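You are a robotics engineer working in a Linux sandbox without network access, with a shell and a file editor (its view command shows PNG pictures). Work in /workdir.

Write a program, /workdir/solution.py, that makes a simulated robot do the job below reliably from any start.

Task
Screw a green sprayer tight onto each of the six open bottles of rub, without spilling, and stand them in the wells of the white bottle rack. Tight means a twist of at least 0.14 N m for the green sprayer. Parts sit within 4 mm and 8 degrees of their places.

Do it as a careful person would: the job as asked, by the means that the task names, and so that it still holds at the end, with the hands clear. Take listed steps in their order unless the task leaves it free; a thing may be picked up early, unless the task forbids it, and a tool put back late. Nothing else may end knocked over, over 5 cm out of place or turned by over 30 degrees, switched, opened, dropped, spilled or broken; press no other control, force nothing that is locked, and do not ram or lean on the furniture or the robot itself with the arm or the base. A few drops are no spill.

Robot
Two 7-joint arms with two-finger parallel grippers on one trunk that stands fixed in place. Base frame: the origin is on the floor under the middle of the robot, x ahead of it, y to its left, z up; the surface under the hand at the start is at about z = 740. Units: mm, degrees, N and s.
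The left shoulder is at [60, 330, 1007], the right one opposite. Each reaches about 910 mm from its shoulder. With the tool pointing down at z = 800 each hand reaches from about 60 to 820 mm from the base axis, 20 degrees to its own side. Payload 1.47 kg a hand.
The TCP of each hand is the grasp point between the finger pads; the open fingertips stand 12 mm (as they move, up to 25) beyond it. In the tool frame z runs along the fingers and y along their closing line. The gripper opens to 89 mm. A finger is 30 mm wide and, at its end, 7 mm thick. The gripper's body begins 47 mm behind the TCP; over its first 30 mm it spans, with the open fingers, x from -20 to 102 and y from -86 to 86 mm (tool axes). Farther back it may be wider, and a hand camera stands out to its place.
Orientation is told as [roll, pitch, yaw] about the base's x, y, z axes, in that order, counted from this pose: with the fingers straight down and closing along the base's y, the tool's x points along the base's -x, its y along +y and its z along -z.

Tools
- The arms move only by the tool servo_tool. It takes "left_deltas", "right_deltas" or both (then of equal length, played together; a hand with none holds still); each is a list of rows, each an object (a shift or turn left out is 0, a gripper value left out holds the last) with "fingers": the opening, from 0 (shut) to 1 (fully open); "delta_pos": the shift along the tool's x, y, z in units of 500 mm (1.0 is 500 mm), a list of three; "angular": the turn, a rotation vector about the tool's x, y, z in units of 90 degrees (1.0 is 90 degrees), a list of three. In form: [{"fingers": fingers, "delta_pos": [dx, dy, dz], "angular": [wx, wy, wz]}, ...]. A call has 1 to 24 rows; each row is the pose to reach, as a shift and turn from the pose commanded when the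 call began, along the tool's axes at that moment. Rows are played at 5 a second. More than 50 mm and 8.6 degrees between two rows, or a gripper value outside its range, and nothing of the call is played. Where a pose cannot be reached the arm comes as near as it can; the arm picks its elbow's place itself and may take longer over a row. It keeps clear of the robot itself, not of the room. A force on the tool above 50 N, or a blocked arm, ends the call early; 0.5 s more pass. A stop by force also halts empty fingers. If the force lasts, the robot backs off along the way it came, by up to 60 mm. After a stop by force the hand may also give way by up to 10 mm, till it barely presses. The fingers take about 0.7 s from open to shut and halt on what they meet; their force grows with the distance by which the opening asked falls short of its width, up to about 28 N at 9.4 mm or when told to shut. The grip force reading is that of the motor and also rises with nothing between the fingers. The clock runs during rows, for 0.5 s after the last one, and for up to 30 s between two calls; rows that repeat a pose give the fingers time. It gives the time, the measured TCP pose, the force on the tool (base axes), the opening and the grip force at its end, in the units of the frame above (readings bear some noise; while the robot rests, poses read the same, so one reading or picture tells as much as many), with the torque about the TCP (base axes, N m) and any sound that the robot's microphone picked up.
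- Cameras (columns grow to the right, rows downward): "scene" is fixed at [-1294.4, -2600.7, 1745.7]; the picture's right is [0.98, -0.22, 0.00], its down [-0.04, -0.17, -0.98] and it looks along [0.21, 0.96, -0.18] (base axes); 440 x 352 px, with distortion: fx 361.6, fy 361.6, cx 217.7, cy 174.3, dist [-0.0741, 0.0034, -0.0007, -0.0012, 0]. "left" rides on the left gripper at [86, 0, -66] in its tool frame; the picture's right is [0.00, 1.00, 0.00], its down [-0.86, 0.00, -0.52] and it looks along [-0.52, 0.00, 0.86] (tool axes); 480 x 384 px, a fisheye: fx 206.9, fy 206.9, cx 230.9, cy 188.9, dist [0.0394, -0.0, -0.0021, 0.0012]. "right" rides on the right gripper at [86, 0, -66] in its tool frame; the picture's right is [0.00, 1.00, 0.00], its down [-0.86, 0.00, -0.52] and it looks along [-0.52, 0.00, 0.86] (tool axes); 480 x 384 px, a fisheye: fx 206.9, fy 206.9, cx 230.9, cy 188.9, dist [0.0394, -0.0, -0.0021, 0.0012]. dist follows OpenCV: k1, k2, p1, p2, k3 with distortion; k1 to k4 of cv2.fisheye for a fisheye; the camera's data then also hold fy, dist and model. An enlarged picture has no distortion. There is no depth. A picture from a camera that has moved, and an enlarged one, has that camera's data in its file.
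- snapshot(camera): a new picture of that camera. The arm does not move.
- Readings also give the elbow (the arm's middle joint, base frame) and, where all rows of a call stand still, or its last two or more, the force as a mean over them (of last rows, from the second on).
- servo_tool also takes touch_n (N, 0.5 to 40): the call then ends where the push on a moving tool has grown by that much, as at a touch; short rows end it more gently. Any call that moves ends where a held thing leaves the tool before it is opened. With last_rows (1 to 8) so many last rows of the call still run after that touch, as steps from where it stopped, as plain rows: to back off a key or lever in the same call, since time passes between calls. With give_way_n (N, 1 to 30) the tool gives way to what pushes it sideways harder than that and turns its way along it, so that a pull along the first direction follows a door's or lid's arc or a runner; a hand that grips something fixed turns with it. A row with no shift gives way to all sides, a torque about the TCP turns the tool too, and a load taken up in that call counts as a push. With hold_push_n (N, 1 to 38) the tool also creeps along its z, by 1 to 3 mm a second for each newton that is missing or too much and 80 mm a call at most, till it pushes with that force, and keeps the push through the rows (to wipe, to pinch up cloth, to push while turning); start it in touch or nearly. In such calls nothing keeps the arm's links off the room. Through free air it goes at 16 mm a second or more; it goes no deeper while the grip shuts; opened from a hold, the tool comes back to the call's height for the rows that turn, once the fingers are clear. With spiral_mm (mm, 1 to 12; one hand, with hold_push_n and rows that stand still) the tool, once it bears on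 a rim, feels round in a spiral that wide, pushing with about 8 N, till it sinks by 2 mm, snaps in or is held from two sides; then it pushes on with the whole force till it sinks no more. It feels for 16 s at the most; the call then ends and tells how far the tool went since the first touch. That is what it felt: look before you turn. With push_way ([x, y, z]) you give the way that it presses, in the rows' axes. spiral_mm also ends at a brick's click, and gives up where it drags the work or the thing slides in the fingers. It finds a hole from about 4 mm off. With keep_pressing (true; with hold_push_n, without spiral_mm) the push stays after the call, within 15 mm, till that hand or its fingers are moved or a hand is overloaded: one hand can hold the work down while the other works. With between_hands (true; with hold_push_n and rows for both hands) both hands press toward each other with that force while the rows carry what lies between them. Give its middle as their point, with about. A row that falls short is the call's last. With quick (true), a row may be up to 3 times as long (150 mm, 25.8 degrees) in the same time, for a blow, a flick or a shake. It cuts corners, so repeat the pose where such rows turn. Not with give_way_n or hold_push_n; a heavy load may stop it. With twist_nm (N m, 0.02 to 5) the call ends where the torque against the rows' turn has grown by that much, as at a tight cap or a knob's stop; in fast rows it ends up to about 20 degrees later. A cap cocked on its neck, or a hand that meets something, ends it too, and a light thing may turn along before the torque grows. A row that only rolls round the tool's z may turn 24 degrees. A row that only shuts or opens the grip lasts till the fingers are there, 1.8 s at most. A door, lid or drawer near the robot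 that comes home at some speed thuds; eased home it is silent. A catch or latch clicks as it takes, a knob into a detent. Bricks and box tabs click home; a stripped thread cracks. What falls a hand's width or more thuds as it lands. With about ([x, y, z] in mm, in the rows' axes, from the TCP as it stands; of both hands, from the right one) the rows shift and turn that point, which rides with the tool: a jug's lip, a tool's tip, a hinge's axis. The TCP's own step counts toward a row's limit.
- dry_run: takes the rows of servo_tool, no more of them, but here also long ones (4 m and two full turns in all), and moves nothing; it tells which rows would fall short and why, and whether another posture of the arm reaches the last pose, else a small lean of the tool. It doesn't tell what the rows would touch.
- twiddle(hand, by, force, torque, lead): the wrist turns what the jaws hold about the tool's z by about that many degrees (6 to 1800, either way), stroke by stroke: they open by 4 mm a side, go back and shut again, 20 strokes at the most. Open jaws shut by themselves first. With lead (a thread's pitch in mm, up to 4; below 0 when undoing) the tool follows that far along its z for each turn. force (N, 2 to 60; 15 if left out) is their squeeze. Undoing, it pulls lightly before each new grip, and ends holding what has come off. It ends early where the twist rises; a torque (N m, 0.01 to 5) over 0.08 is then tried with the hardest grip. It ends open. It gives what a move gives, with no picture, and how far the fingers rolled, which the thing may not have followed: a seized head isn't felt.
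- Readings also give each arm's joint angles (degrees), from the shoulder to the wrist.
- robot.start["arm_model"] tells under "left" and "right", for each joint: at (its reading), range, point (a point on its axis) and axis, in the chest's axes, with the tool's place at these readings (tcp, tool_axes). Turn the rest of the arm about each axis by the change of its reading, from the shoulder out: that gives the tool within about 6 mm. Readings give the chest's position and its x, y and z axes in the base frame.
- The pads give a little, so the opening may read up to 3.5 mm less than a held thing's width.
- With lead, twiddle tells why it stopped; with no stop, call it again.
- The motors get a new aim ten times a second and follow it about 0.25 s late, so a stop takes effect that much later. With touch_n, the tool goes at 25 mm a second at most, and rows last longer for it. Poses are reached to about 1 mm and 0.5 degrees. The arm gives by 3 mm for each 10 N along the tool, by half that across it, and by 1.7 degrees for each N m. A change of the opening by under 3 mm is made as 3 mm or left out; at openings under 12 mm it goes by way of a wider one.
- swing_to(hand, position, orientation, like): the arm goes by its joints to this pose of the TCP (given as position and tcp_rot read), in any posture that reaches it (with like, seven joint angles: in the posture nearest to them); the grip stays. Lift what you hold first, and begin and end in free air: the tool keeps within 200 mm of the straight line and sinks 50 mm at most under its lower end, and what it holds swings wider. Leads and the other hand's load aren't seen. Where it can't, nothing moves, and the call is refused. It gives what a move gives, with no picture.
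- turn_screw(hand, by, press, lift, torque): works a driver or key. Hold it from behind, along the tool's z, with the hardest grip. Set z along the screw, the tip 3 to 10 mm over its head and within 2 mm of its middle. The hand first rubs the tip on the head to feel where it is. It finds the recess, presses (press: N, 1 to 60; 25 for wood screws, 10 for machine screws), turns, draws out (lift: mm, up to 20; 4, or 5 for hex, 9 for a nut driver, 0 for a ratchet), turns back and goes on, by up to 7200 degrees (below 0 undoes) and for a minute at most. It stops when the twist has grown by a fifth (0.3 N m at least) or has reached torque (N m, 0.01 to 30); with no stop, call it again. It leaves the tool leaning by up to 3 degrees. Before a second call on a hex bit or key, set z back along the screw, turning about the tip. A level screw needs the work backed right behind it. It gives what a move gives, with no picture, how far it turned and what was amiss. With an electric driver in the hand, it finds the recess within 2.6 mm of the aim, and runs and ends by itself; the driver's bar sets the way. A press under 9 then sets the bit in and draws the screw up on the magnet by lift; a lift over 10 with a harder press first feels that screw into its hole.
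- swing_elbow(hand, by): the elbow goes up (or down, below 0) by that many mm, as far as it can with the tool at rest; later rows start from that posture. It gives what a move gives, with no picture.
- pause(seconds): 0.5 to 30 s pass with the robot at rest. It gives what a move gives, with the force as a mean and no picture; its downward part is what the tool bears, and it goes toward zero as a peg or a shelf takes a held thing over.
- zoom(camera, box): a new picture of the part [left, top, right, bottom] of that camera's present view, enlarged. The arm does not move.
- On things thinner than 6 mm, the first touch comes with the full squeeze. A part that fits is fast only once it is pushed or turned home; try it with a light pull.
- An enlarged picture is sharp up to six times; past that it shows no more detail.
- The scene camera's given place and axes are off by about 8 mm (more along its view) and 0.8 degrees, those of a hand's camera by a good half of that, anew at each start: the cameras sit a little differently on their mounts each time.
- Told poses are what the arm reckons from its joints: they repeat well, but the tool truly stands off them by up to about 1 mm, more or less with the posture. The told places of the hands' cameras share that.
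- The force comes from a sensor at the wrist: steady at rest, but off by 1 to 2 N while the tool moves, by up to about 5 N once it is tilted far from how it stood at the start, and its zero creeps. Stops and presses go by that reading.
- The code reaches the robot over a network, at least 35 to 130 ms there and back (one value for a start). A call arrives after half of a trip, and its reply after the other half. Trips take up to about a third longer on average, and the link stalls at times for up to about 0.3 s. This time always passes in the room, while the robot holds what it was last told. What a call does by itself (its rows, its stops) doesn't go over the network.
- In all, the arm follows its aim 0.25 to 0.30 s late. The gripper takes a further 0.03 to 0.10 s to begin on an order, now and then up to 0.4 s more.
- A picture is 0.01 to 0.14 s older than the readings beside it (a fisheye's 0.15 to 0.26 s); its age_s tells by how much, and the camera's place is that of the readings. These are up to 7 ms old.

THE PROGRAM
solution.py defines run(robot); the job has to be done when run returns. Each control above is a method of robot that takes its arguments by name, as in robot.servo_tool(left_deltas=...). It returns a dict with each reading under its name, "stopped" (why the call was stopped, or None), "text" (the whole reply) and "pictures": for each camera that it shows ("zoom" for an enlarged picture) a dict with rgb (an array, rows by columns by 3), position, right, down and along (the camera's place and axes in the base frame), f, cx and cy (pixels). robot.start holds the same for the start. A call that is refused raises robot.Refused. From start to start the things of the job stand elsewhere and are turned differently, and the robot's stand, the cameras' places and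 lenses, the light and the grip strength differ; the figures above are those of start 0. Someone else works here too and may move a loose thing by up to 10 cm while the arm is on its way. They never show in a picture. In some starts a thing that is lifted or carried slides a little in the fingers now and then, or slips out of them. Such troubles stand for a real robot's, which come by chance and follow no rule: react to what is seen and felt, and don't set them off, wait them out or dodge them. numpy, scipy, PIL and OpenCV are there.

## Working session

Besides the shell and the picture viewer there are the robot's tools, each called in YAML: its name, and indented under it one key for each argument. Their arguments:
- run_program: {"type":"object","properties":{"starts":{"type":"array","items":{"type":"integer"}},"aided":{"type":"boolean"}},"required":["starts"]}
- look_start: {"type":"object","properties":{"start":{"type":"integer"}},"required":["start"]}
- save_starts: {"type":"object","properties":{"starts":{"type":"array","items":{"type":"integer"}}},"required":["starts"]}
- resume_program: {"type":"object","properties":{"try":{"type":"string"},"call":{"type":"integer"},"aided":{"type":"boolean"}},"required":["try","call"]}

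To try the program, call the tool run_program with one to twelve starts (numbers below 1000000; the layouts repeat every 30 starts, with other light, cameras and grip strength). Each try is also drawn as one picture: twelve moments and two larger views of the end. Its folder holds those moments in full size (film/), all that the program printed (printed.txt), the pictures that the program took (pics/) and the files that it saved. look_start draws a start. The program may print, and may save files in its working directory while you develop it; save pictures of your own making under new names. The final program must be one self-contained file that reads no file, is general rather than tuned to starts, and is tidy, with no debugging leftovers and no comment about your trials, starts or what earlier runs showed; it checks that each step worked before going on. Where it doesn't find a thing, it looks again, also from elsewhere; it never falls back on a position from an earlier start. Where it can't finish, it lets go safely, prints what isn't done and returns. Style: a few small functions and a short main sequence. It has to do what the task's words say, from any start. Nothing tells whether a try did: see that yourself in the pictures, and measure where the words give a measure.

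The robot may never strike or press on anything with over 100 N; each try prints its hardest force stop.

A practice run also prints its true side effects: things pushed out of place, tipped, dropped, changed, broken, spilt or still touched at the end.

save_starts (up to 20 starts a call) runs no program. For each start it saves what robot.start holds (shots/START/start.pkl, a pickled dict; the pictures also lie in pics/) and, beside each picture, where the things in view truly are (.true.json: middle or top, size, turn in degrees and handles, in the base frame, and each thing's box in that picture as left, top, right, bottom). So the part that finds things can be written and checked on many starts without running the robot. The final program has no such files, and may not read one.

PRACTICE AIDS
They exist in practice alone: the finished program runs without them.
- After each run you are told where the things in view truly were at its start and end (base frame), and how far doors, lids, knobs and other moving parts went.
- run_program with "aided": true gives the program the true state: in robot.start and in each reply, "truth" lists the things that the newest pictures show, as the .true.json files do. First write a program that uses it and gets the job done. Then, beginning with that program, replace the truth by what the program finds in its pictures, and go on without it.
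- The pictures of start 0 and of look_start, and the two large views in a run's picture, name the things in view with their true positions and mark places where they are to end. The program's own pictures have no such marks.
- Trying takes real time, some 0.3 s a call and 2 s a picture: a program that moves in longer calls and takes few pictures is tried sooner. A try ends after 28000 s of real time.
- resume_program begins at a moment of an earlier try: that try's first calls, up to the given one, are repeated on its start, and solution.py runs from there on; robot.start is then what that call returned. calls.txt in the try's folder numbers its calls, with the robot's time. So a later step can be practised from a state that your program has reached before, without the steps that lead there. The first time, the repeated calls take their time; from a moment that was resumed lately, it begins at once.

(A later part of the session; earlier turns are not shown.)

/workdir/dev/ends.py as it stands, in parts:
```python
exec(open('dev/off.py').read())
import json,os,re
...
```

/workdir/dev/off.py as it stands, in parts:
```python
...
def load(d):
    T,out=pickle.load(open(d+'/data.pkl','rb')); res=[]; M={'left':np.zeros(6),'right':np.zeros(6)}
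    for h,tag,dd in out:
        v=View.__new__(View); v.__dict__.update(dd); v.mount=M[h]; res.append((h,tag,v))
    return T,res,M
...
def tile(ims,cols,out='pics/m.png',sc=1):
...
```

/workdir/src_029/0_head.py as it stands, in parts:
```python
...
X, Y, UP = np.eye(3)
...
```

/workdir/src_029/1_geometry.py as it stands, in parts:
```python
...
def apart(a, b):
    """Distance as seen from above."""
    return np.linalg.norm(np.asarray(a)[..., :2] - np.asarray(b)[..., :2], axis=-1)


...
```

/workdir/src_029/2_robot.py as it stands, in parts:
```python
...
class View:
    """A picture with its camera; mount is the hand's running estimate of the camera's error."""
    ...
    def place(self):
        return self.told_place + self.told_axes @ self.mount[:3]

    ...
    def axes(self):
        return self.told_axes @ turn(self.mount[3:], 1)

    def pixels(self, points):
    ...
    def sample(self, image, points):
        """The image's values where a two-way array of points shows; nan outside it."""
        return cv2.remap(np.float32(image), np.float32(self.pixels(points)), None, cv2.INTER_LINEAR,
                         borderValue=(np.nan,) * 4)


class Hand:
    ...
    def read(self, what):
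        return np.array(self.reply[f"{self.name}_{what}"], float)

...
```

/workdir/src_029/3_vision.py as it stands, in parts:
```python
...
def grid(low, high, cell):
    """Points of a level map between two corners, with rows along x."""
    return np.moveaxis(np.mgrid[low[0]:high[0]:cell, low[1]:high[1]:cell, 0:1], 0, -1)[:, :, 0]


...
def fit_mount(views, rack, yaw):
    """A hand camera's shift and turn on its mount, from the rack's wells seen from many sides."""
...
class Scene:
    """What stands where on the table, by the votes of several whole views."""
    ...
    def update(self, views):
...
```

View /workdir/pics/m.png

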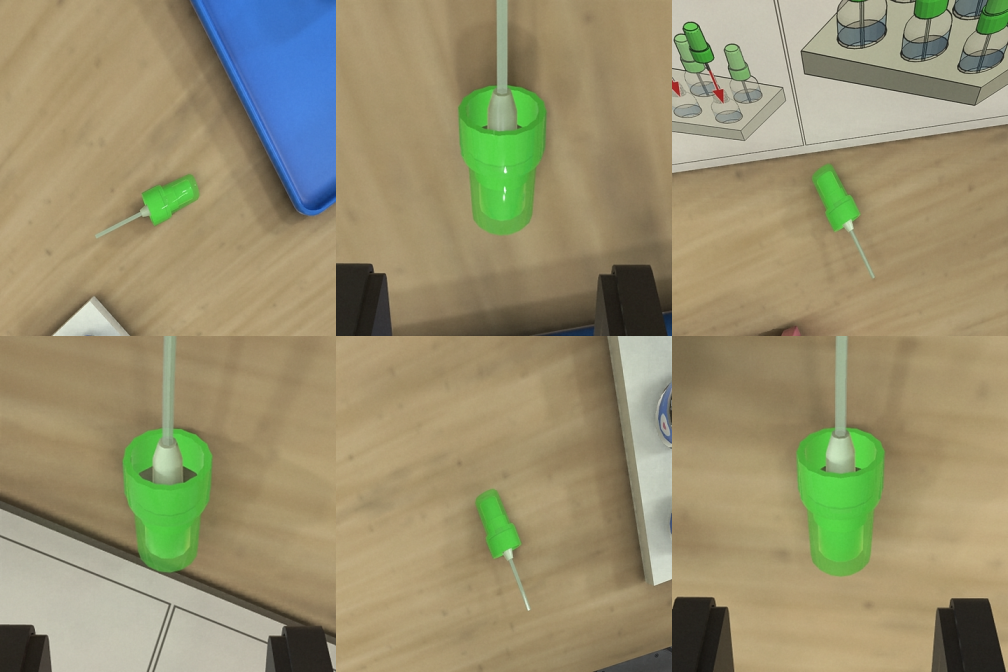

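run_program:
  starts: [132,133,134,135,136,137,138,139,140,141,142,143]

```text
start 132: the program ran to its end; ended at 1673 s after 1055 calls; force stops 0; side effects: none; picture: runs/030_start132/film.png
truly, at the start (base frame, mm): white bottle rack middle [487.0, 34.0, 750.0], turned -89.0 degrees; open bottle of rub middle [374.0, -175.0, 771.0], turned -39.0 degrees; open bottle of rub middle [434.0, -171.0, 771.0], turned 8.0 degrees; open bottle of rub middle [494.0, -167.0, 771.0], turned 55.0 degrees; open bottle of rub middle [370.0, -117.0, 771.0], turned 102.0 degrees; open bottle of rub middle [430.0, -113.0, 771.0], turned 149.0 degrees; open bottle of rub middle [490.0, -109.0, 771.0], turned -164.0 degrees; green sprayer middle [384.0, 266.0, 752.0], turned 64.0 degrees; green sprayer middle [352.0, -8.0, 752.0], turned 171.0 degrees; green sprayer middle [386.0, 57.0, 752.0], turned 166.0 degrees; green sprayer middle [470.0, 400.0, 752.0], turned 146.0 degrees; green sprayer middle [382.0, 85.0, 752.0], turned 165.0 degrees; green sprayer middle [578.0, 46.0, 752.0], turned -50.0 degrees; small blue tray middle [432.0, -142.0, 747.0], turned -86.0 degrees; pink sprayer holder middle [505.0, 245.0, 764.0], turned -90.0 degrees; teal face cloth middle [658.0, -425.0, 765.0], its own corners [[761.0, -408.0, 747.0], [669.0, -491.0, 743.0], [691.0, -503.0, 744.0], [703.0, -346.0, 747.0]], 23% lying open
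truly, at the end (base frame, mm): white bottle rack middle [487.0, 34.0, 750.0], turned -89.0 degrees; open bottle of rub middle [461.0, 33.0, 773.0], turned -157.0 degrees; open bottle of rub middle [513.0, -17.0, 773.0], turned -109.0 degrees; open bottle of rub middle [461.0, -19.0, 773.0], turned -65.0 degrees; open bottle of rub middle [512.0, 34.0, 773.0], turned -29.0 degrees; open bottle of rub middle [511.0, 86.0, 773.0], turned 20.0 degrees; open bottle of rub middle [460.0, 86.0, 773.0], turned 74.0 degrees; green sprayer middle [461.0, -19.0, 787.0], turned -118.0 degrees; green sprayer middle [460.0, 86.0, 787.0], turned -121.0 degrees; green sprayer middle [512.0, 34.0, 787.0], turned -104.0 degrees; green sprayer middle [461.0, 33.0, 787.0], turned -94.0 degrees; green sprayer middle [511.0, 86.0, 787.0], turned -122.0 degrees; green sprayer middle [513.0, -17.0, 787.0], turned -117.0 degrees; pink sprayer holder middle [505.0, 245.0, 764.0], turned -90.0 degrees; drip pan middle [539.0, 535.0, 750.0], turned -90.0 degrees; small blue tray middle [432.0, -141.0, 747.0], turned -86.0 degrees
Looking again, because the sprayer's outline doesn't fit.
Done: six bottles stand in the rack with their sprayers tight.

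start 133: the program ran to its end; ended at 1549 s after 1017 calls; force stops 0; side effects: none; picture: runs/030_start133/film.png
truly, at the start (base frame, mm): white bottle rack middle [490.0, 0.0, 750.0], turned -90.0 degrees; open bottle of rub middle [437.0, -240.0, 771.0], turned -36.0 degrees; open bottle of rub middle [497.0, -233.0, 771.0], turned 11.0 degrees; open bottle of rub middle [557.0, -226.0, 771.0], turned 58.0 degrees; open bottle of rub middle [431.0, -182.0, 771.0], turned 105.0 degrees; open bottle of rub middle [490.0, -175.0, 771.0], turned 152.0 degrees; open bottle of rub middle [550.0, -168.0, 771.0], turned -161.0 degrees; green sprayer middle [429.0, 194.0, 752.0], turned -76.0 degrees; green sprayer middle [649.0, 112.0, 752.0], turned -131.0 degrees; green sprayer middle [525.0, 273.0, 752.0], turned -161.0 degrees; green sprayer middle [581.0, 41.0, 752.0], turned 169.0 degrees; green sprayer middle [464.0, 266.0, 752.0], turned 26.0 degrees; green sprayer middle [400.0, -28.0, 752.0], turned -13.0 degrees; pink sprayer holder middle [581.0, 180.0, 764.0], turned -98.0 degrees; small blue tray middle [494.0, -204.0, 747.0], turned -83.0 degrees; capping leaflet middle [756.0, -41.0, 873.0], turned -98.0 degrees
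truly, at the end (base frame, mm): white bottle rack middle [490.0, 0.0, 750.0], turned -90.0 degrees; open bottle of rub middle [515.0, -51.0, 773.0], turned -140.0 degrees; open bottle of rub middle [463.0, 1.0, 773.0], turned -94.0 degrees; open bottle of rub middle [463.0, -51.0, 773.0], turned -50.0 degrees; open bottle of rub middle [516.0, 52.0, 773.0], turned -13.0 degrees; open bottle of rub middle [516.0, 1.0, 773.0], turned 33.0 degrees; open bottle of rub middle [464.0, 53.0, 773.0], turned 80.0 degrees; green sprayer middle [464.0, 53.0, 787.0], turned -142.0 degrees; green sprayer middle [463.0, -51.0, 787.0], turned -69.0 degrees; green sprayer middle [516.0, 1.0, 787.0], turned -94.0 degrees; green sprayer middle [463.0, 1.0, 787.0], turned -75.0 degrees; green sprayer middle [516.0, 52.0, 787.0], turned -107.0 degrees; green sprayer middle [515.0, -51.0, 787.0], turned -68.0 degrees; drip pan middle [539.0, 485.0, 750.0], turned -90.0 degrees; small blue tray middle [494.0, -203.0, 747.0], turned -84.0 degrees; pink sprayer holder middle [574.0, 174.0, 764.0], turned -102.0 degrees
Done: six bottles stand in the rack with their sprayers tight.

start 134: the program ran to its end; ended at 1595 s after 1014 calls; force stops 0; side effects: none; picture: runs/030_start134/film.png
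truly, at the start (base frame, mm): white bottle rack middle [490.0, 156.0, 750.0], turned -89.0 degrees; open bottle of rub middle [293.0, -41.0, 771.0], turned -42.0 degrees; open bottle of rub middle [353.0, -40.0, 771.0], turned 5.0 degrees; open bottle of rub middle [413.0, -40.0, 771.0], turned 52.0 degrees; open bottle of rub middle [292.0, 17.0, 771.0], turned 99.0 degrees; open bottle of rub middle [352.0, 18.0, 771.0], turned 146.0 degrees; open bottle of rub middle [412.0, 18.0, 771.0], turned -167.0 degrees; green sprayer middle [572.0, 290.0, 752.0], turned 49.0 degrees; green sprayer middle [415.0, 224.0, 752.0], turned 62.0 degrees; green sprayer middle [361.0, 175.0, 752.0], turned -157.0 degrees; green sprayer middle [551.0, 471.0, 752.0], turned 116.0 degrees; green sprayer middle [313.0, 188.0, 752.0], turned -130.0 degrees; green sprayer middle [560.0, 24.0, 752.0], turned -129.0 degrees; pink sprayer holder middle [505.0, 345.0, 764.0], turned -90.0 degrees; small blue tray middle [353.0, -11.0, 747.0], turned -89.0 degrees; capping leaflet middle [736.0, 104.0, 873.0], turned -84.0 degrees
truly, at the end (base frame, mm): white bottle rack middle [490.0, 156.0, 750.0], turned -88.0 degrees; open bottle of rub middle [465.0, 102.0, 773.0], turned 153.0 degrees; open bottle of rub middle [464.0, 154.0, 773.0], turned -147.0 degrees; open bottle of rub middle [462.0, 207.0, 773.0], turned -102.0 degrees; open bottle of rub middle [517.0, 103.0, 773.0], turned -62.0 degrees; open bottle of rub middle [516.0, 155.0, 773.0], turned -17.0 degrees; open bottle of rub middle [514.0, 208.0, 773.0], turned 39.0 degrees; green sprayer middle [465.0, 102.0, 787.0], turned -86.0 degrees; green sprayer middle [464.0, 154.0, 787.0], turned -110.0 degrees; green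 sprayer middle [462.0, 207.0, 787.0], turned -106.0 degrees; green sprayer middle [517.0, 103.0, 787.0], turned -82.0 degrees; green sprayer middle [516.0, 155.0, 787.0], turned -112.0 degrees; green sprayer middle [514.0, 208.0, 787.0], turned -91.0 degrees; pink sprayer holder middle [505.0, 345.0, 764.0], turned -90.0 degrees; teal face cloth middle [658.0, -325.0, 765.0], its own corners [[761.0, -308.0, 747.0], [669.0, -391.0, 743.0], [691.0, -403.0, 744.0], [703.0, -246.0, 747.0]], 23% lying open; drip pan middle [539.0, 635.0, 750.0], turned -90.0 degrees
Done: six bottles stand in the rack with their sprayers tight.

start 135: the program ran to its end; ended at 1521 s after 966 calls; force stops 0; side effects: none; picture: runs/030_start135/film.png
truly, at the start (base frame, mm): white bottle rack middle [530.0, -19.0, 750.0], turned -95.0 degrees; open bottle of rub middle [351.0, -217.0, 771.0], turned -54.0 degrees; open bottle of rub middle [410.0, -228.0, 771.0], turned -7.0 degrees; open bottle of rub middle [469.0, -239.0, 771.0], turned 40.0 degrees; open bottle of rub middle [362.0, -160.0, 771.0], turned 87.0 degrees; open bottle of rub middle [421.0, -171.0, 771.0], turned 134.0 degrees; open bottle of rub middle [480.0, -182.0, 771.0], turned -179.0 degrees; green sprayer middle [483.0, 186.0, 752.0], turned -79.0 degrees; green sprayer middle [626.0, 304.0, 752.0], turned 110.0 degrees; green sprayer middle [458.0, 97.0, 752.0], turned -157.0 degrees; green sprayer middle [417.0, 24.0, 752.0], turned -156.0 degrees; green sprayer middle [439.0, 121.0, 752.0], turned 95.0 degrees; green sprayer middle [445.0, 248.0, 752.0], turned 123.0 degrees; small blue tray middle [415.0, -200.0, 747.0], turned -101.0 degrees; pink sprayer holder middle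 [572.0, 181.0, 764.0], turned -96.0 degrees
truly, at the end (base frame, mm): white bottle rack middle [530.0, -19.0, 750.0], turned -95.0 degrees; open bottle of rub middle [551.0, -74.0, 773.0], turned -173.0 degrees; open bottle of rub middle [504.0, -17.0, 773.0], turned -115.0 degrees; open bottle of rub middle [499.0, -69.0, 773.0], turned -69.0 degrees; open bottle of rub middle [560.0, 30.0, 773.0], turned -41.0 degrees; open bottle of rub middle [556.0, -23.0, 773.0], turned 11.0 degrees; open bottle of rub middle [509.0, 35.0, 773.0], turned 68.0 degrees; green sprayer middle [551.0, -74.0, 787.0], turned -20.0 degrees; green sprayer middle [499.0, -69.0, 787.0], turned 172.0 degrees; green sprayer middle [560.0, 30.0, 787.0], turned -121.0 degrees; green sprayer middle [509.0, 35.0, 787.0], turned -108.0 degrees; green sprayer middle [556.0, -23.0, 787.0], turned -120.0 degrees; green sprayer middle [504.0, -17.0, 787.0], turned -117.0 degrees; small blue tray middle [417.0, -199.0, 747.0], turned -101.0 degrees; drip pan middle [589.0, 485.0, 750.0], turned -90.0 degrees; pink sprayer holder middle [572.0, 181.0, 764.0], turned -96.0 degrees
Done: six bottles stand in the rack with their sprayers tight.

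start 136: the program ran to its end; ended at 1612 s after 1017 calls; force stops 0; side effects: none; picture: runs/030_start136/film.png
truly, at the start (base frame, mm): white bottle rack middle [534.0, -15.0, 750.0], turned -94.0 degrees; open bottle of rub middle [393.0, -239.0, 771.0], turned -39.0 degrees; open bottle of rub middle [453.0, -235.0, 771.0], turned 8.0 degrees; open bottle of rub middle [513.0, -231.0, 771.0], turned 55.0 degrees; open bottle of rub middle [389.0, -181.0, 771.0], turned 102.0 degrees; open bottle of rub middle [449.0, -177.0, 771.0], turned 149.0 degrees; open bottle of rub middle [509.0, -173.0, 771.0], turned -164.0 degrees; green sprayer middle [475.0, 263.0, 752.0], turned 172.0 degrees; green sprayer middle [626.0, 141.0, 752.0], turned -18.0 degrees; green sprayer middle [401.0, 138.0, 752.0], turned -99.0 degrees; green sprayer middle [447.0, 183.0, 752.0], turned 143.0 degrees; green sprayer middle [636.0, 322.0, 752.0], turned 163.0 degrees; green sprayer middle [374.0, -10.0, 752.0], turned 59.0 degrees; small blue tray middle [451.0, -206.0, 747.0], turned -86.0 degrees; pink sprayer holder middle [555.0, 195.0, 764.0], turned -90.0 degrees; capping leaflet middle [791.0, 89.0, 873.0], turned -92.0 degrees
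truly, at the end (base frame, mm): white bottle rack middle [535.0, -15.0, 750.0], turned -94.0 degrees; open bottle of rub middle [510.0, -12.0, 773.0], turned -162.0 degrees; open bottle of rub middle [556.0, -68.0, 773.0], turned -115.0 degrees; open bottle of rub middle [506.0, -66.0, 773.0], turned -53.0 degrees; open bottle of rub middle [562.0, -16.0, 773.0], turned -31.0 degrees; open bottle of rub middle [565.0, 36.0, 773.0], turned 29.0 degrees; open bottle of rub middle [514.0, 40.0, 773.0], turned 73.0 degrees; green sprayer middle [562.0, -16.0, 787.0], turned -115.0 degrees; green sprayer middle [506.0, -66.0, 787.0], turned -45.0 degrees; green sprayer middle [556.0, -68.0, 787.0], turned -107.0 degrees; green sprayer middle [565.0, 36.0, 787.0], turned -107.0 degrees; green sprayer middle [510.0, -12.0, 787.0], turned -122.0 degrees; green sprayer middle [514.0, 40.0, 787.0], turned -115.0 degrees; small blue tray middle [452.0, -205.0, 747.0], turned -87.0 degrees; pink sprayer holder middle [555.0, 195.0, 764.0], turned -90.0 degrees; drip pan middle [589.0, 485.0, 750.0], turned -90.0 degrees
Done: six bottles stand in the rack with their sprayers tight.

start 137: the program ran to its end; ended at 1532 s after 1000 calls; force stops 0; side effects: none; picture: runs/030_start137/film.png
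truly, at the start (base frame, mm): white bottle rack middle [553.0, 132.0, 750.0], turned -14.0 degrees; open bottle of rub middle [451.0, -79.0, 771.0], turned -38.0 degrees; open bottle of rub middle [511.0, -74.0, 771.0], turned 9.0 degrees; open bottle of rub middle [570.0, -69.0, 771.0], turned 56.0 degrees; open bottle of rub middle [446.0, -21.0, 771.0], turned 103.0 degrees; open bottle of rub middle [506.0, -16.0, 771.0], turned 150.0 degrees; open bottle of rub middle [566.0, -11.0, 771.0], turned -163.0 degrees; green sprayer middle [478.0, 321.0, 752.0], turned -15.0 degrees; green sprayer middle [562.0, 419.0, 752.0], turned -161.0 degrees; green sprayer middle [471.0, 228.0, 752.0], turned -125.0 degrees; green sprayer middle [421.0, 197.0, 752.0], turned -142.0 degrees; green sprayer middle [522.0, 380.0, 752.0], turned -62.0 degrees; small blue tray middle [508.0, -45.0, 747.0], turned -85.0 degrees; pink sprayer holder middle [639.0, 324.0, 764.0], turned -91.0 degrees; drip pan middle [639.0, 635.0, 750.0], turned -90.0 degrees; steel ram middle [760.0, 585.0, 755.0], turned -90.0 degrees
truly, at the end (base frame, mm): white bottle rack middle [554.0, 132.0, 750.0], turned -14.0 degrees; open bottle of rub middle [598.0, 95.0, 773.0], turned -172.0 degrees; open bottle of rub middle [510.0, 169.0, 773.0], turned -117.0 degrees; open bottle of rub middle [496.0, 119.0, 773.0], turned -75.0 degrees; open bottle of rub middle [610.0, 144.0, 773.0], turned -33.0 degrees; open bottle of rub middle [560.0, 158.0, 773.0], turned 14.0 degrees; open bottle of rub middle [547.0, 106.0, 773.0], turned 63.0 degrees; green sprayer middle [598.0, 95.0, 787.0], turned -103.0 degrees; green sprayer middle [496.0, 119.0, 787.0], turned -130.0 degrees; green sprayer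 middle [560.0, 158.0, 787.0], turned -122.0 degrees; green sprayer middle [510.0, 169.0, 787.0], turned -124.0 degrees; green sprayer middle [547.0, 106.0, 787.0], turned -100.0 degrees; green sprayer middle [610.0, 144.0, 787.0], turned -101.0 degrees; pink sprayer holder middle [639.0, 324.0, 764.0], turned -91.0 degrees
Looking again, because the sprayer is not where it was seen.
Done: six bottles stand in the rack with their sprayers tight.

start 138: the program ran to its end; ended at 1546 s after 1011 calls; force stops 0; side effects: none; picture: runs/030_start138/film.png
truly, at the start (base frame, mm): white bottle rack middle [437.0, -60.0, 750.0], turned -96.0 degrees; open bottle of rub middle [398.0, -267.0, 771.0], turned -52.0 degrees; open bottle of rub middle [458.0, -276.0, 771.0], turned -5.0 degrees; open bottle of rub middle [517.0, -285.0, 771.0], turned 42.0 degrees; open bottle of rub middle [407.0, -209.0, 771.0], turned 89.0 degrees; open bottle of rub middle [466.0, -218.0, 771.0], turned 136.0 degrees; open bottle of rub middle [526.0, -227.0, 771.0], turned -177.0 degrees; green sprayer middle [647.0, -95.0, 752.0], turned -142.0 degrees; green sprayer middle [438.0, 85.0, 752.0], turned 137.0 degrees; green sprayer middle [597.0, -241.0, 752.0], turned -72.0 degrees; green sprayer middle [674.0, 211.0, 752.0], turned -36.0 degrees; green sprayer middle [438.0, 152.0, 752.0], turned 136.0 degrees; green sprayer middle [468.0, 262.0, 752.0], turned -94.0 degrees; pink sprayer holder middle [555.0, 145.0, 764.0], turned -90.0 degrees; small blue tray middle [462.0, -247.0, 747.0], turned -99.0 degrees; teal face cloth middle [708.0, -525.0, 765.0], its own corners [[811.0, -508.0, 747.0], [719.0, -592.0, 743.0], [741.0, -603.0, 744.0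], [753.0, -446.0, 747.0]], 23% lying open
truly, at the end (base frame, mm): white bottle rack middle [437.0, -60.0, 750.0], turned -96.0 degrees; open bottle of rub middle [458.0, -115.0, 773.0], turned -168.0 degrees; open bottle of rub middle [411.0, -57.0, 773.0], turned -113.0 degrees; open bottle of rub middle [406.0, -109.0, 773.0], turned -65.0 degrees; open bottle of rub middle [468.0, -10.0, 773.0], turned -34.0 degrees; open bottle of rub middle [463.0, -62.0, 773.0], turned 14.0 degrees; open bottle of rub middle [416.0, -5.0, 773.0], turned 68.0 degrees; green sprayer middle [463.0, -62.0, 787.0], turned -128.0 degrees; green sprayer middle [406.0, -109.0, 787.0], turned -118.0 degrees; green sprayer middle [458.0, -115.0, 787.0], turned -102.0 degrees; green sprayer middle [416.0, -5.0, 787.0], turned -137.0 degrees; green sprayer middle [468.0, -10.0, 787.0], turned -95.0 degrees; green sprayer middle [411.0, -57.0, 787.0], turned 55.0 degrees; small blue tray middle [462.0, -246.0, 747.0], turned -99.0 degrees; drip pan middle [589.0, 435.0, 750.0], turned -90.0 degrees; pink sprayer holder middle [555.0, 145.0, 764.0], turned -90.0 degrees
Looking again, because the fingers missed the sprayer.
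Done: six bottles stand in the rack with their sprayers tight.

start 139: the program ran to its end; ended at 1556 s after 967 calls; force stops 0; side effects: none; picture: runs/030_start139/film.png
truly, at the start (base frame, mm): white bottle rack middle [527.0, 16.0, 750.0], turned 14.0 degrees; open bottle of rub middle [576.0, -187.0, 771.0], turned -43.0 degrees; open bottle of rub middle [636.0, -187.0, 771.0], turned 4.0 degrees; open bottle of rub middle [696.0, -187.0, 771.0], turned 51.0 degrees; open bottle of rub middle [576.0, -129.0, 771.0], turned 98.0 degrees; open bottle of rub middle [636.0, -129.0, 771.0], turned 145.0 degrees; open bottle of rub middle [696.0, -129.0, 771.0], turned -168.0 degrees; green sprayer middle [501.0, 144.0, 752.0], turned 171.0 degrees; green sprayer middle [682.0, 24.0, 752.0], turned 8.0 degrees; green sprayer middle [541.0, 291.0, 752.0], turned -119.0 degrees; green sprayer middle [686.0, 129.0, 752.0], turned -101.0 degrees; green sprayer middle [524.0, 177.0, 752.0], turned 61.0 degrees; green sprayer middle [564.0, 358.0, 752.0], turned -80.0 degrees; pink sprayer holder middle [662.0, 236.0, 764.0], turned -93.0 degrees
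truly, at the end (base frame, mm): white bottle rack middle [528.0, 17.0, 750.0], turned 14.0 degrees; open bottle of rub middle [522.0, 42.0, 773.0], turned -158.0 degrees; open bottle of rub middle [472.0, 30.0, 773.0], turned -107.0 degrees; open bottle of rub middle [484.0, -21.0, 773.0], turned -62.0 degrees; open bottle of rub middle [572.0, 54.0, 773.0], turned -23.0 degrees; open bottle of rub middle [585.0, 4.0, 773.0], turned 30.0 degrees; open bottle of rub middle [534.0, -8.0, 773.0], turned 78.0 degrees; green sprayer middle [522.0, 42.0, 787.0], turned -93.0 degrees; green sprayer middle [472.0, 30.0, 787.0], turned -133.0 degrees; green sprayer middle [572.0, 54.0, 787.0], turned -94.0 degrees; green sprayer middle [585.0, 4.0, 787.0], turned -99.0 degrees; green sprayer middle [484.0, -21.0, 787.0], turned -99.0 degrees; green sprayer middle [534.0, -8.0, 787.0], turned -115.0 degrees; pink sprayer holder middle [662.0, 236.0, 764.0], turned -93.0 degrees
Done: six bottles stand in the rack with their sprayers tight.

start 140: the program ran to its end; ended at 1470 s after 916 calls; force stops 0; side effects: none; picture: runs/030_start140/film.png
truly, at the start (base frame, mm): white bottle rack middle [370.0, 18.0, 750.0], turned 178.0 degrees; open bottle of rub middle [508.0, -172.0, 771.0], turned -57.0 degrees; open bottle of rub middle [566.0, -186.0, 771.0], turned -10.0 degrees; open bottle of rub middle [624.0, -200.0, 771.0], turned 37.0 degrees; open bottle of rub middle [521.0, -116.0, 771.0], turned 84.0 degrees; open bottle of rub middle [579.0, -130.0, 771.0], turned 131.0 degrees; open bottle of rub middle [638.0, -144.0, 771.0], turned 178.0 degrees; green sprayer middle [453.0, 148.0, 752.0], turned -103.0 degrees; green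 sprayer middle [429.0, 208.0, 752.0], turned 103.0 degrees; green sprayer middle [620.0, 32.0, 752.0], turned 65.0 degrees; green sprayer middle [624.0, 223.0, 752.0], turned 53.0 degrees; green sprayer middle [540.0, -41.0, 752.0], turned -32.0 degrees; green sprayer middle [544.0, 281.0, 752.0], turned -179.0 degrees; pink sprayer holder middle [555.0, 145.0, 764.0], turned -90.0 degrees; small blue tray middle [573.0, -158.0, 747.0], turned -104.0 degrees; drip pan middle [589.0, 435.0, 750.0], turned -90.0 degrees
truly, at the end (base frame, mm): white bottle rack middle [370.0, 18.0, 750.0], turned 178.0 degrees; open bottle of rub middle [421.0, -10.0, 773.0], turned 175.0 degrees; open bottle of rub middle [370.0, -9.0, 773.0], turned -138.0 degrees; open bottle of rub middle [317.0, -6.0, 773.0], turned -84.0 degrees; open bottle of rub middle [424.0, 41.0, 773.0], turned -52.0 degrees; open bottle of rub middle [371.0, 43.0, 773.0], turned 2.0 degrees; open bottle of rub middle [319.0, 45.0, 773.0], turned 51.0 degrees; green sprayer middle [424.0, 41.0, 787.0], turned -70.0 degrees; green sprayer middle [371.0, 43.0, 787.0], turned -134.0 degrees; green sprayer middle [370.0, -9.0, 787.0], turned -122.0 degrees; green sprayer middle [319.0, 45.0, 787.0], turned -136.0 degrees; green sprayer middle [421.0, -10.0, 787.0], turned 93.0 degrees; green sprayer middle [317.0, -6.0, 787.0], turned -112.0 degrees; drip pan middle [589.0, 435.0, 750.0], turned -90.0 degrees; pink sprayer holder middle [555.0, 145.0, 764.0], turned -90.0 degrees; blue crossbeam middle [535.0, 650.0, 749.0], turned -90.0 degrees
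Done: six bottles stand in the rack with their sprayers tight.

start 141: the program ran to its end; ended at 1980 s after 1258 calls; force stops 0; side effects: none; picture: runs/030_start141/film.png
truly, at the start (base frame, mm): white bottle rack middle [399.0, -41.0, 750.0], turned 4.0 degrees; open bottle of rub middle [412.0, -218.0, 771.0], turned -41.0 degrees; open bottle of rub middle [472.0, -216.0, 771.0], turned 6.0 degrees; open bottle of rub middle [532.0, -213.0, 771.0], turned 53.0 degrees; open bottle of rub middle [409.0, -160.0, 771.0], turned 100.0 degrees; open bottle of rub middle [469.0, -158.0, 771.0], turned 147.0 degrees; open bottle of rub middle [529.0, -155.0, 771.0], turned -166.0 degrees; green sprayer middle [525.0, -37.0, 752.0], turned -70.0 degrees; green sprayer middle [577.0, 157.0, 752.0], turned 176.0 degrees; green sprayer middle [528.0, 87.0, 752.0], turned -107.0 degrees; green sprayer middle [369.0, 55.0, 752.0], turned -137.0 degrees; green sprayer middle [616.0, 274.0, 752.0], turned -28.0 degrees; green sprayer middle [413.0, 78.0, 752.0], turned -99.0 degrees; pink sprayer holder middle [505.0, 195.0, 764.0], turned -90.0 degrees; small blue tray middle [471.0, -187.0, 747.0], turned -88.0 degrees; teal face cloth middle [658.0, -475.0, 765.0], its own corners [[761.0, -458.0, 747.0], [669.0, -541.0, 743.0], [691.0, -553.0, 744.0], [704.0, -396.0, 747.0]], 23% lying open
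truly, at the end (base frame, mm): white bottle rack middle [400.0, -41.0, 750.0], turned 4.0 degrees; open bottle of rub middle [402.0, -66.0, 773.0], turned -155.0 degrees; open bottle of rub middle [348.0, -18.0, 773.0], turned -111.0 degrees; open bottle of rub middle [532.0, -213.0, 771.0], turned 53.0 degrees; open bottle of rub middle [399.0, -15.0, 773.0], turned -27.0 degrees; open bottle of rub middle [451.0, -13.0, 773.0], turned 16.0 degrees; open bottle of rub middle [453.0, -63.0, 773.0], turned 71.0 degrees; green sprayer middle [348.0, -18.0, 787.0], turned -97.0 degrees; green sprayer middle [577.0, 157.0, 752.0], turned 176.0 degrees; green sprayer middle [399.0, -15.0, 787.0], turned -95.0 degrees; green sprayer middle [402.0, -66.0, 787.0], turned -124.0 degrees; green sprayer middle [451.0, -13.0, 787.0], turned -129.0 degrees; green sprayer middle [453.0, -63.0, 787.0], turned -85.0 degrees; drip pan middle [539.0, 485.0, 750.0], turned -90.0 degrees; pink sprayer holder middle [505.0, 195.0, 764.0], turned -90.0 degrees; small blue tray middle [471.0, -186.0, 747.0], turned -88.0 degrees
Looking again, because there is no room for the fingers beside a sprayer.
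Looking again, because there is no room for the fingers beside a sprayer.
Looking again, because there is no room for the fingers beside a sprayer.
Looking again, because there is no room for the fingers beside a sprayer.
Looking again, because there is no room for the fingers beside a sprayer.
Looking again, because there is no room for the fingers beside a sprayer.
Looking again, because there is no room for the fingers beside a sprayer.
Looking again, because there is no room for the fingers beside a sprayer.
Looking again, because there is no room for the fingers beside a sprayer.
Looking again, because there is no room for the fingers beside a sprayer.
Looking again, because there is no room for the fingers beside a sprayer.
Looking again, because there is no room for the fingers beside a sprayer.
Looking again, because there is no room for the fingers beside a sprayer.
Not done: 1 of the six bottles are not capped and in the rack.

start 142: the program ran to its end; ended at 1427 s after 914 calls; force stops 0; side effects: none; picture: runs/030_start142/film.png
truly, at the start (base frame, mm): white bottle rack middle [627.0, 2.0, 750.0], turned -67.0 degrees; open bottle of rub middle [417.0, -226.0, 771.0], turned -48.0 degrees; open bottle of rub middle [476.0, -232.0, 771.0], turned -1.0 degrees; open bottle of rub middle [536.0, -238.0, 771.0], turned 46.0 degrees; open bottle of rub middle [422.0, -169.0, 771.0], turned 93.0 degrees; open bottle of rub middle [482.0, -174.0, 771.0], turned 140.0 degrees; open bottle of rub middle [542.0, -180.0, 771.0], turned -173.0 degrees; green sprayer middle [493.0, -38.0, 752.0], turned 131.0 degrees; green sprayer middle [480.0, 156.0, 752.0], turned 71.0 degrees; green sprayer middle [660.0, 308.0, 752.0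], turned -51.0 degrees; green sprayer middle [480.0, 96.0, 752.0], turned -139.0 degrees; green sprayer middle [481.0, 233.0, 752.0], turned -61.0 degrees; green sprayer middle [405.0, -26.0, 752.0], turned -169.0 degrees; small blue tray middle [479.0, -203.0, 747.0], turned -95.0 degrees; pink sprayer holder middle [605.0, 195.0, 764.0], turned -90.0 degrees
truly, at the end (base frame, mm): white bottle rack middle [627.0, 2.0, 750.0], turned -67.0 degrees; open bottle of rub middle [603.0, -8.0, 773.0], turned -169.0 degrees; open bottle of rub middle [584.0, 40.0, 773.0], turned -126.0 degrees; open bottle of rub middle [623.0, -56.0, 773.0], turned -79.0 degrees; open bottle of rub middle [650.0, 12.0, 773.0], turned -38.0 degrees; open bottle of rub middle [631.0, 60.0, 773.0], turned 9.0 degrees; open bottle of rub middle [670.0, -36.0, 773.0], turned 61.0 degrees; green sprayer middle [584.0, 40.0, 787.0], turned -91.0 degrees; green sprayer middle [650.0, 12.0, 787.0], turned -131.0 degrees; green sprayer middle [623.0, -56.0, 787.0], turned -117.0 degrees; green sprayer middle [670.0, -36.0, 787.0], turned -123.0 degrees; green sprayer middle [631.0, 60.0, 787.0], turned -140.0 degrees; green sprayer middle [603.0, -8.0, 787.0], turned -131.0 degrees; small blue tray middle [480.0, -203.0, 747.0], turned -96.0 degrees; pink sprayer holder middle [605.0, 195.0, 764.0], turned -90.0 degrees; drip pan middle [639.0, 485.0, 750.0], turned -90.0 degrees
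Done: six bottles stand in the rack with their sprayers tight.

start 143: the program ran to its end; ended at 1567 s after 964 calls; force stops 0; side effects: none; picture: runs/030_start143/film.png
truly, at the start (base frame, mm): white bottle rack middle [634.0, 112.0, 750.0], turned -7.0 degrees; open bottle of rub middle [449.0, -108.0, 771.0], turned -54.0 degrees; open bottle of rub middle [508.0, -120.0, 771.0], turned -7.0 degrees; open bottle of rub middle [567.0, -131.0, 771.0], turned 40.0 degrees; open bottle of rub middle [460.0, -51.0, 771.0], turned 87.0 degrees; open bottle of rub middle [519.0, -63.0, 771.0], turned 134.0 degrees; open bottle of rub middle [578.0, -74.0, 771.0], turned -179.0 degrees; green sprayer middle [521.0, 298.0, 752.0], turned -4.0 degrees; green sprayer middle [732.0, -22.0, 752.0], turned -73.0 degrees; green sprayer middle [637.0, 18.0, 752.0], turned -12.0 degrees; green sprayer middle [552.0, 250.0, 752.0], turned 22.0 degrees; green sprayer middle [476.0, 53.0, 752.0], turned 6.0 degrees; green sprayer middle [576.0, 399.0, 752.0], turned -116.0 degrees; small blue tray middle [513.0, -91.0, 747.0], turned -101.0 degrees; pink sprayer holder middle [655.0, 295.0, 764.0], turned -90.0 degrees
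truly, at the end (base frame, mm): white bottle rack middle [634.0, 112.0, 750.0], turned -7.0 degrees; open bottle of rub middle [637.0, 139.0, 773.0], turned 178.0 degrees; open bottle of rub middle [585.0, 145.0, 773.0], turned -126.0 degrees; open bottle of rub middle [579.0, 94.0, 773.0], turned -81.0 degrees; open bottle of rub middle [688.0, 132.0, 773.0], turned -44.0 degrees; open bottle of rub middle [681.0, 81.0, 773.0], turned 8.0 degrees; open bottle of rub middle [630.0, 87.0, 773.0], turned 56.0 degrees; green sprayer middle [579.0, 94.0, 787.0], turned -117.0 degrees; green sprayer middle [585.0, 145.0, 787.0], turned -135.0 degrees; green sprayer middle [637.0, 139.0, 787.0], turned -117.0 degrees; green sprayer middle [681.0, 81.0, 787.0], turned -143.0 degrees; green sprayer middle [630.0, 87.0, 787.0], turned -74.0 degrees; green sprayer middle [688.0, 132.0, 787.0], turned -126.0 degrees; pink sprayer holder middle [655.0, 295.0, 764.0], turned -90.0 degrees
Done: six bottles stand in the rack with their sprayers tight.
```

```bash
cd /workdir; cat > dev/rp.py <<'EOF'
exec(open('dev/off.py').read())
import json,os,re
def pic(f,mount=None):
    j=json.load(open(f[:-4]+'.json')); j['rgb']=cv2.imread(f)[...,::-1]
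    v=View(j,np.zeros(6) if mount is None else mount); v.name=os.path.basename(f)[:-4]; v.n=int(v.name.split('_')[0]); return v
def pics(d):
    return [pic(f) for f in sorted(glob.glob('runs/%s/pics/*.png'%d),key=lambda f:int(os.path.basename(f).split('_')[0])) if 'scene' not in f]
def aimed(v,z=752): a=v.axes[:,2]; return v.place+a*(z-v.place[2])/a[2]
def mounts(P):
    """replays the calibration; returns scene and mounts"""
    whole=[v for v in P if v.bend is not None][2:10]; z=[v for v in P if v.bend is None][:14]
    M={'left':np.zeros(6),'right':np.zeros(6)}
    for v in P:
        if v.bend is not None: v.mount=M[v.name.split('_')[1]]
    sc=Scene(); sc.update(whole)
    for h,vs in (('left',z[:7]),('right',z[7:])):
        for v in vs: v.mount=M[h]
        for _ in range(2): M[h][:],ok=fit_mount(vs,sc.rack,sc.rack_yaw)
    sc.update(whole); return sc,M
def label(v,t=''):
    im=np.ascontiguousarray(np.clip(v.rgb,0,255).astype(np.uint8)); cv2.putText(im,v.name+t,(4,22),0,.8,(255,0,0),2); return im
EOF
python3 - <<'EOF'
exec(open('dev/rp.py').read())
P=pics('030_start141')
z=[v for v in P if v.bend is None and apart(aimed(v),(577,157))<40]
print([(v.name,v.place.round().tolist()) for v in z])
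ims=[label(v) for v in z[:3]]
P=pics('030_start133')
z=[v for v in P if v.bend is None and apart(aimed(v),(581,180))<130 and v.n>105 and v.place[2]<1060 and v.axes[2,2]<-.7]
print([(v.name,aimed(v).round().tolist()) for v in z])
ims+=[label(v) for v in z if apart(aimed(v),(649,112))<50 or apart(aimed(v),(525,273))<50][:6]
tile(ims,3,sc=.85)
EOF
```

```text
[]
[('265_zoom', [496.0, 263.0, 752.0]), ('865_zoom', [474.0, 179.0, 752.0]), ('870_zoom', [662.0, 108.0, 752.0]), ('923_zoom', [473.0, 161.0, 752.0])]
```

View /workdir/pics/m.png

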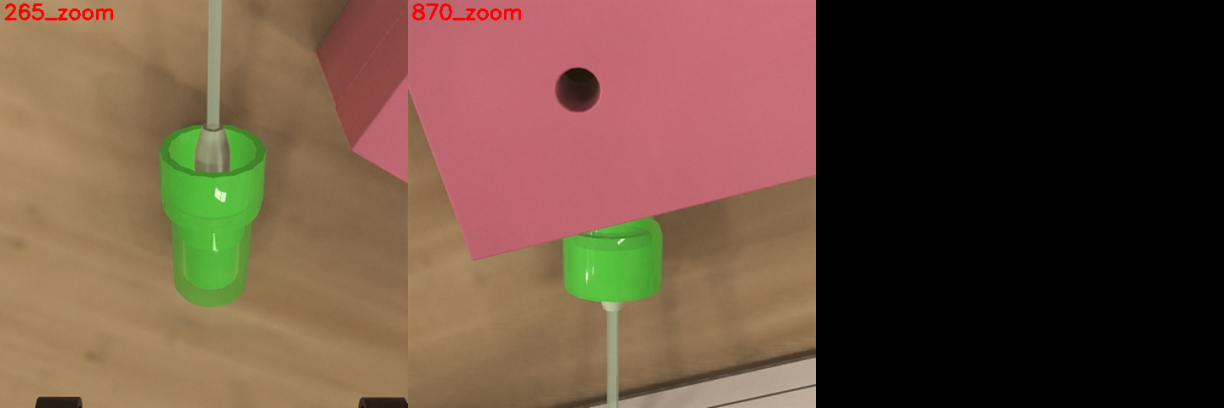

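```bash
cd /workdir; python3 - <<'EOF'
exec(open('dev/rp.py').read())
def shows(v,p): q=v.pixels(np.array(p,float)); return v.bend is None and v.n>105 and np.all(abs(q-240)<120)
P=pics('030_start141')
z=[v for v in P if shows(v,(577,157,752))]
print([(v.name,v.place.round().tolist()) for v in z])
ims=[label(v) for v in z[:3]]
P=pics('030_start133')
z=[v for v in P if shows(v,(649,112,752))]
print([(v.name,v.place.round().tolist()) for v in z])
ims+=[label(v) for v in z[:3]]
tile(ims,3,sc=.85)
EOF
```

```text
[('536_zoom', [353.0, 25.0, 1067.0]), ('672_zoom', [353.0, 27.0, 1068.0]), ('810_zoom', [354.0, 26.0, 1068.0]), ('861_zoom', [578.0, 143.0, 1041.0]), ('897_zoom', [579.0, 145.0, 1041.0]), ('934_zoom', [578.0, 143.0, 1041.0]), ('969_zoom', [579.0, 144.0, 1040.0]), ('1006_zoom', [578.0, 143.0, 1042.0]), ('1042_zoom', [579.0, 144.0, 1040.0]), ('1079_zoom', [578.0, 144.0, 1041.0]), ('1114_zoom', [580.0, 144.0, 1040.0]), ('1151_zoom', [578.0, 143.0, 1041.0]), ('1187_zoom', [580.0, 144.0, 1040.0]), ('1223_zoom', [578.0, 144.0, 1040.0]), ('1259_zoom', [579.0, 144.0, 1041.0]), ('1296_zoom', [578.0, 143.0, 1041.0])]
[('136_zoom', [282.0, 121.0, 1105.0]), ('217_zoom', [282.0, 120.0, 1106.0]), ('337_zoom', [297.0, 121.0, 1106.0]), ('412_zoom', [296.0, 120.0, 1106.0]), ('476_zoom', [296.0, 121.0, 1106.0]), ('550_zoom', [298.0, 121.0, 1106.0]), ('614_zoom', [297.0, 121.0, 1106.0]), ('688_zoom', [297.0, 121.0, 1106.0]), ('752_zoom', [297.0, 121.0, 1106.0]), ('825_zoom', [297.0, 121.0, 1106.0]), ('865_zoom', [639.0, 118.0, 1041.0]), ('870_zoom', [571.0, 148.0, 919.0]), ('942_zoom', [283.0, 120.0, 1105.0]), ('1014_zoom', [284.0, 120.0, 1107.0])]
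```

View /workdir/pics/m.png

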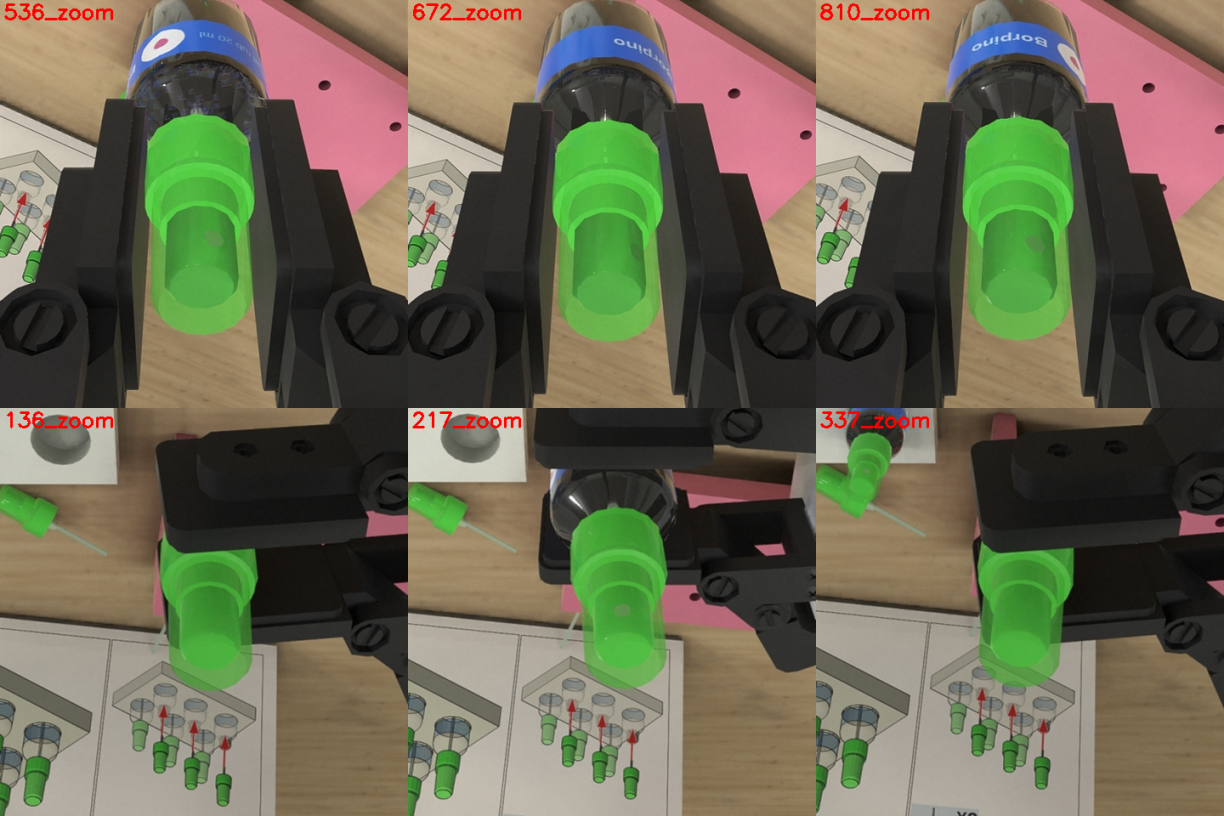

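```bash
cd /workdir; python3 - <<'EOF'
exec(open('dev/rp.py').read())
a=pic('runs/030_start141/pics/861_zoom.png'); b=pic('runs/030_start133/pics/865_zoom.png'); c=pic('runs/030_start141/pics/897_zoom.png')
def top(v,p,z):
    p=np.array(p,float); return v.sample(v.rgb,grid(p-80,p+80,1/3)[::-1,::-1]+z*UP)
tile([label(a),top(a,(577,157),752),top(a,(577,157),788),label(b),top(b,(649,112),752),top(b,(649,112),788)],3,sc=.9)
EOF
```

```text
(no output)
```

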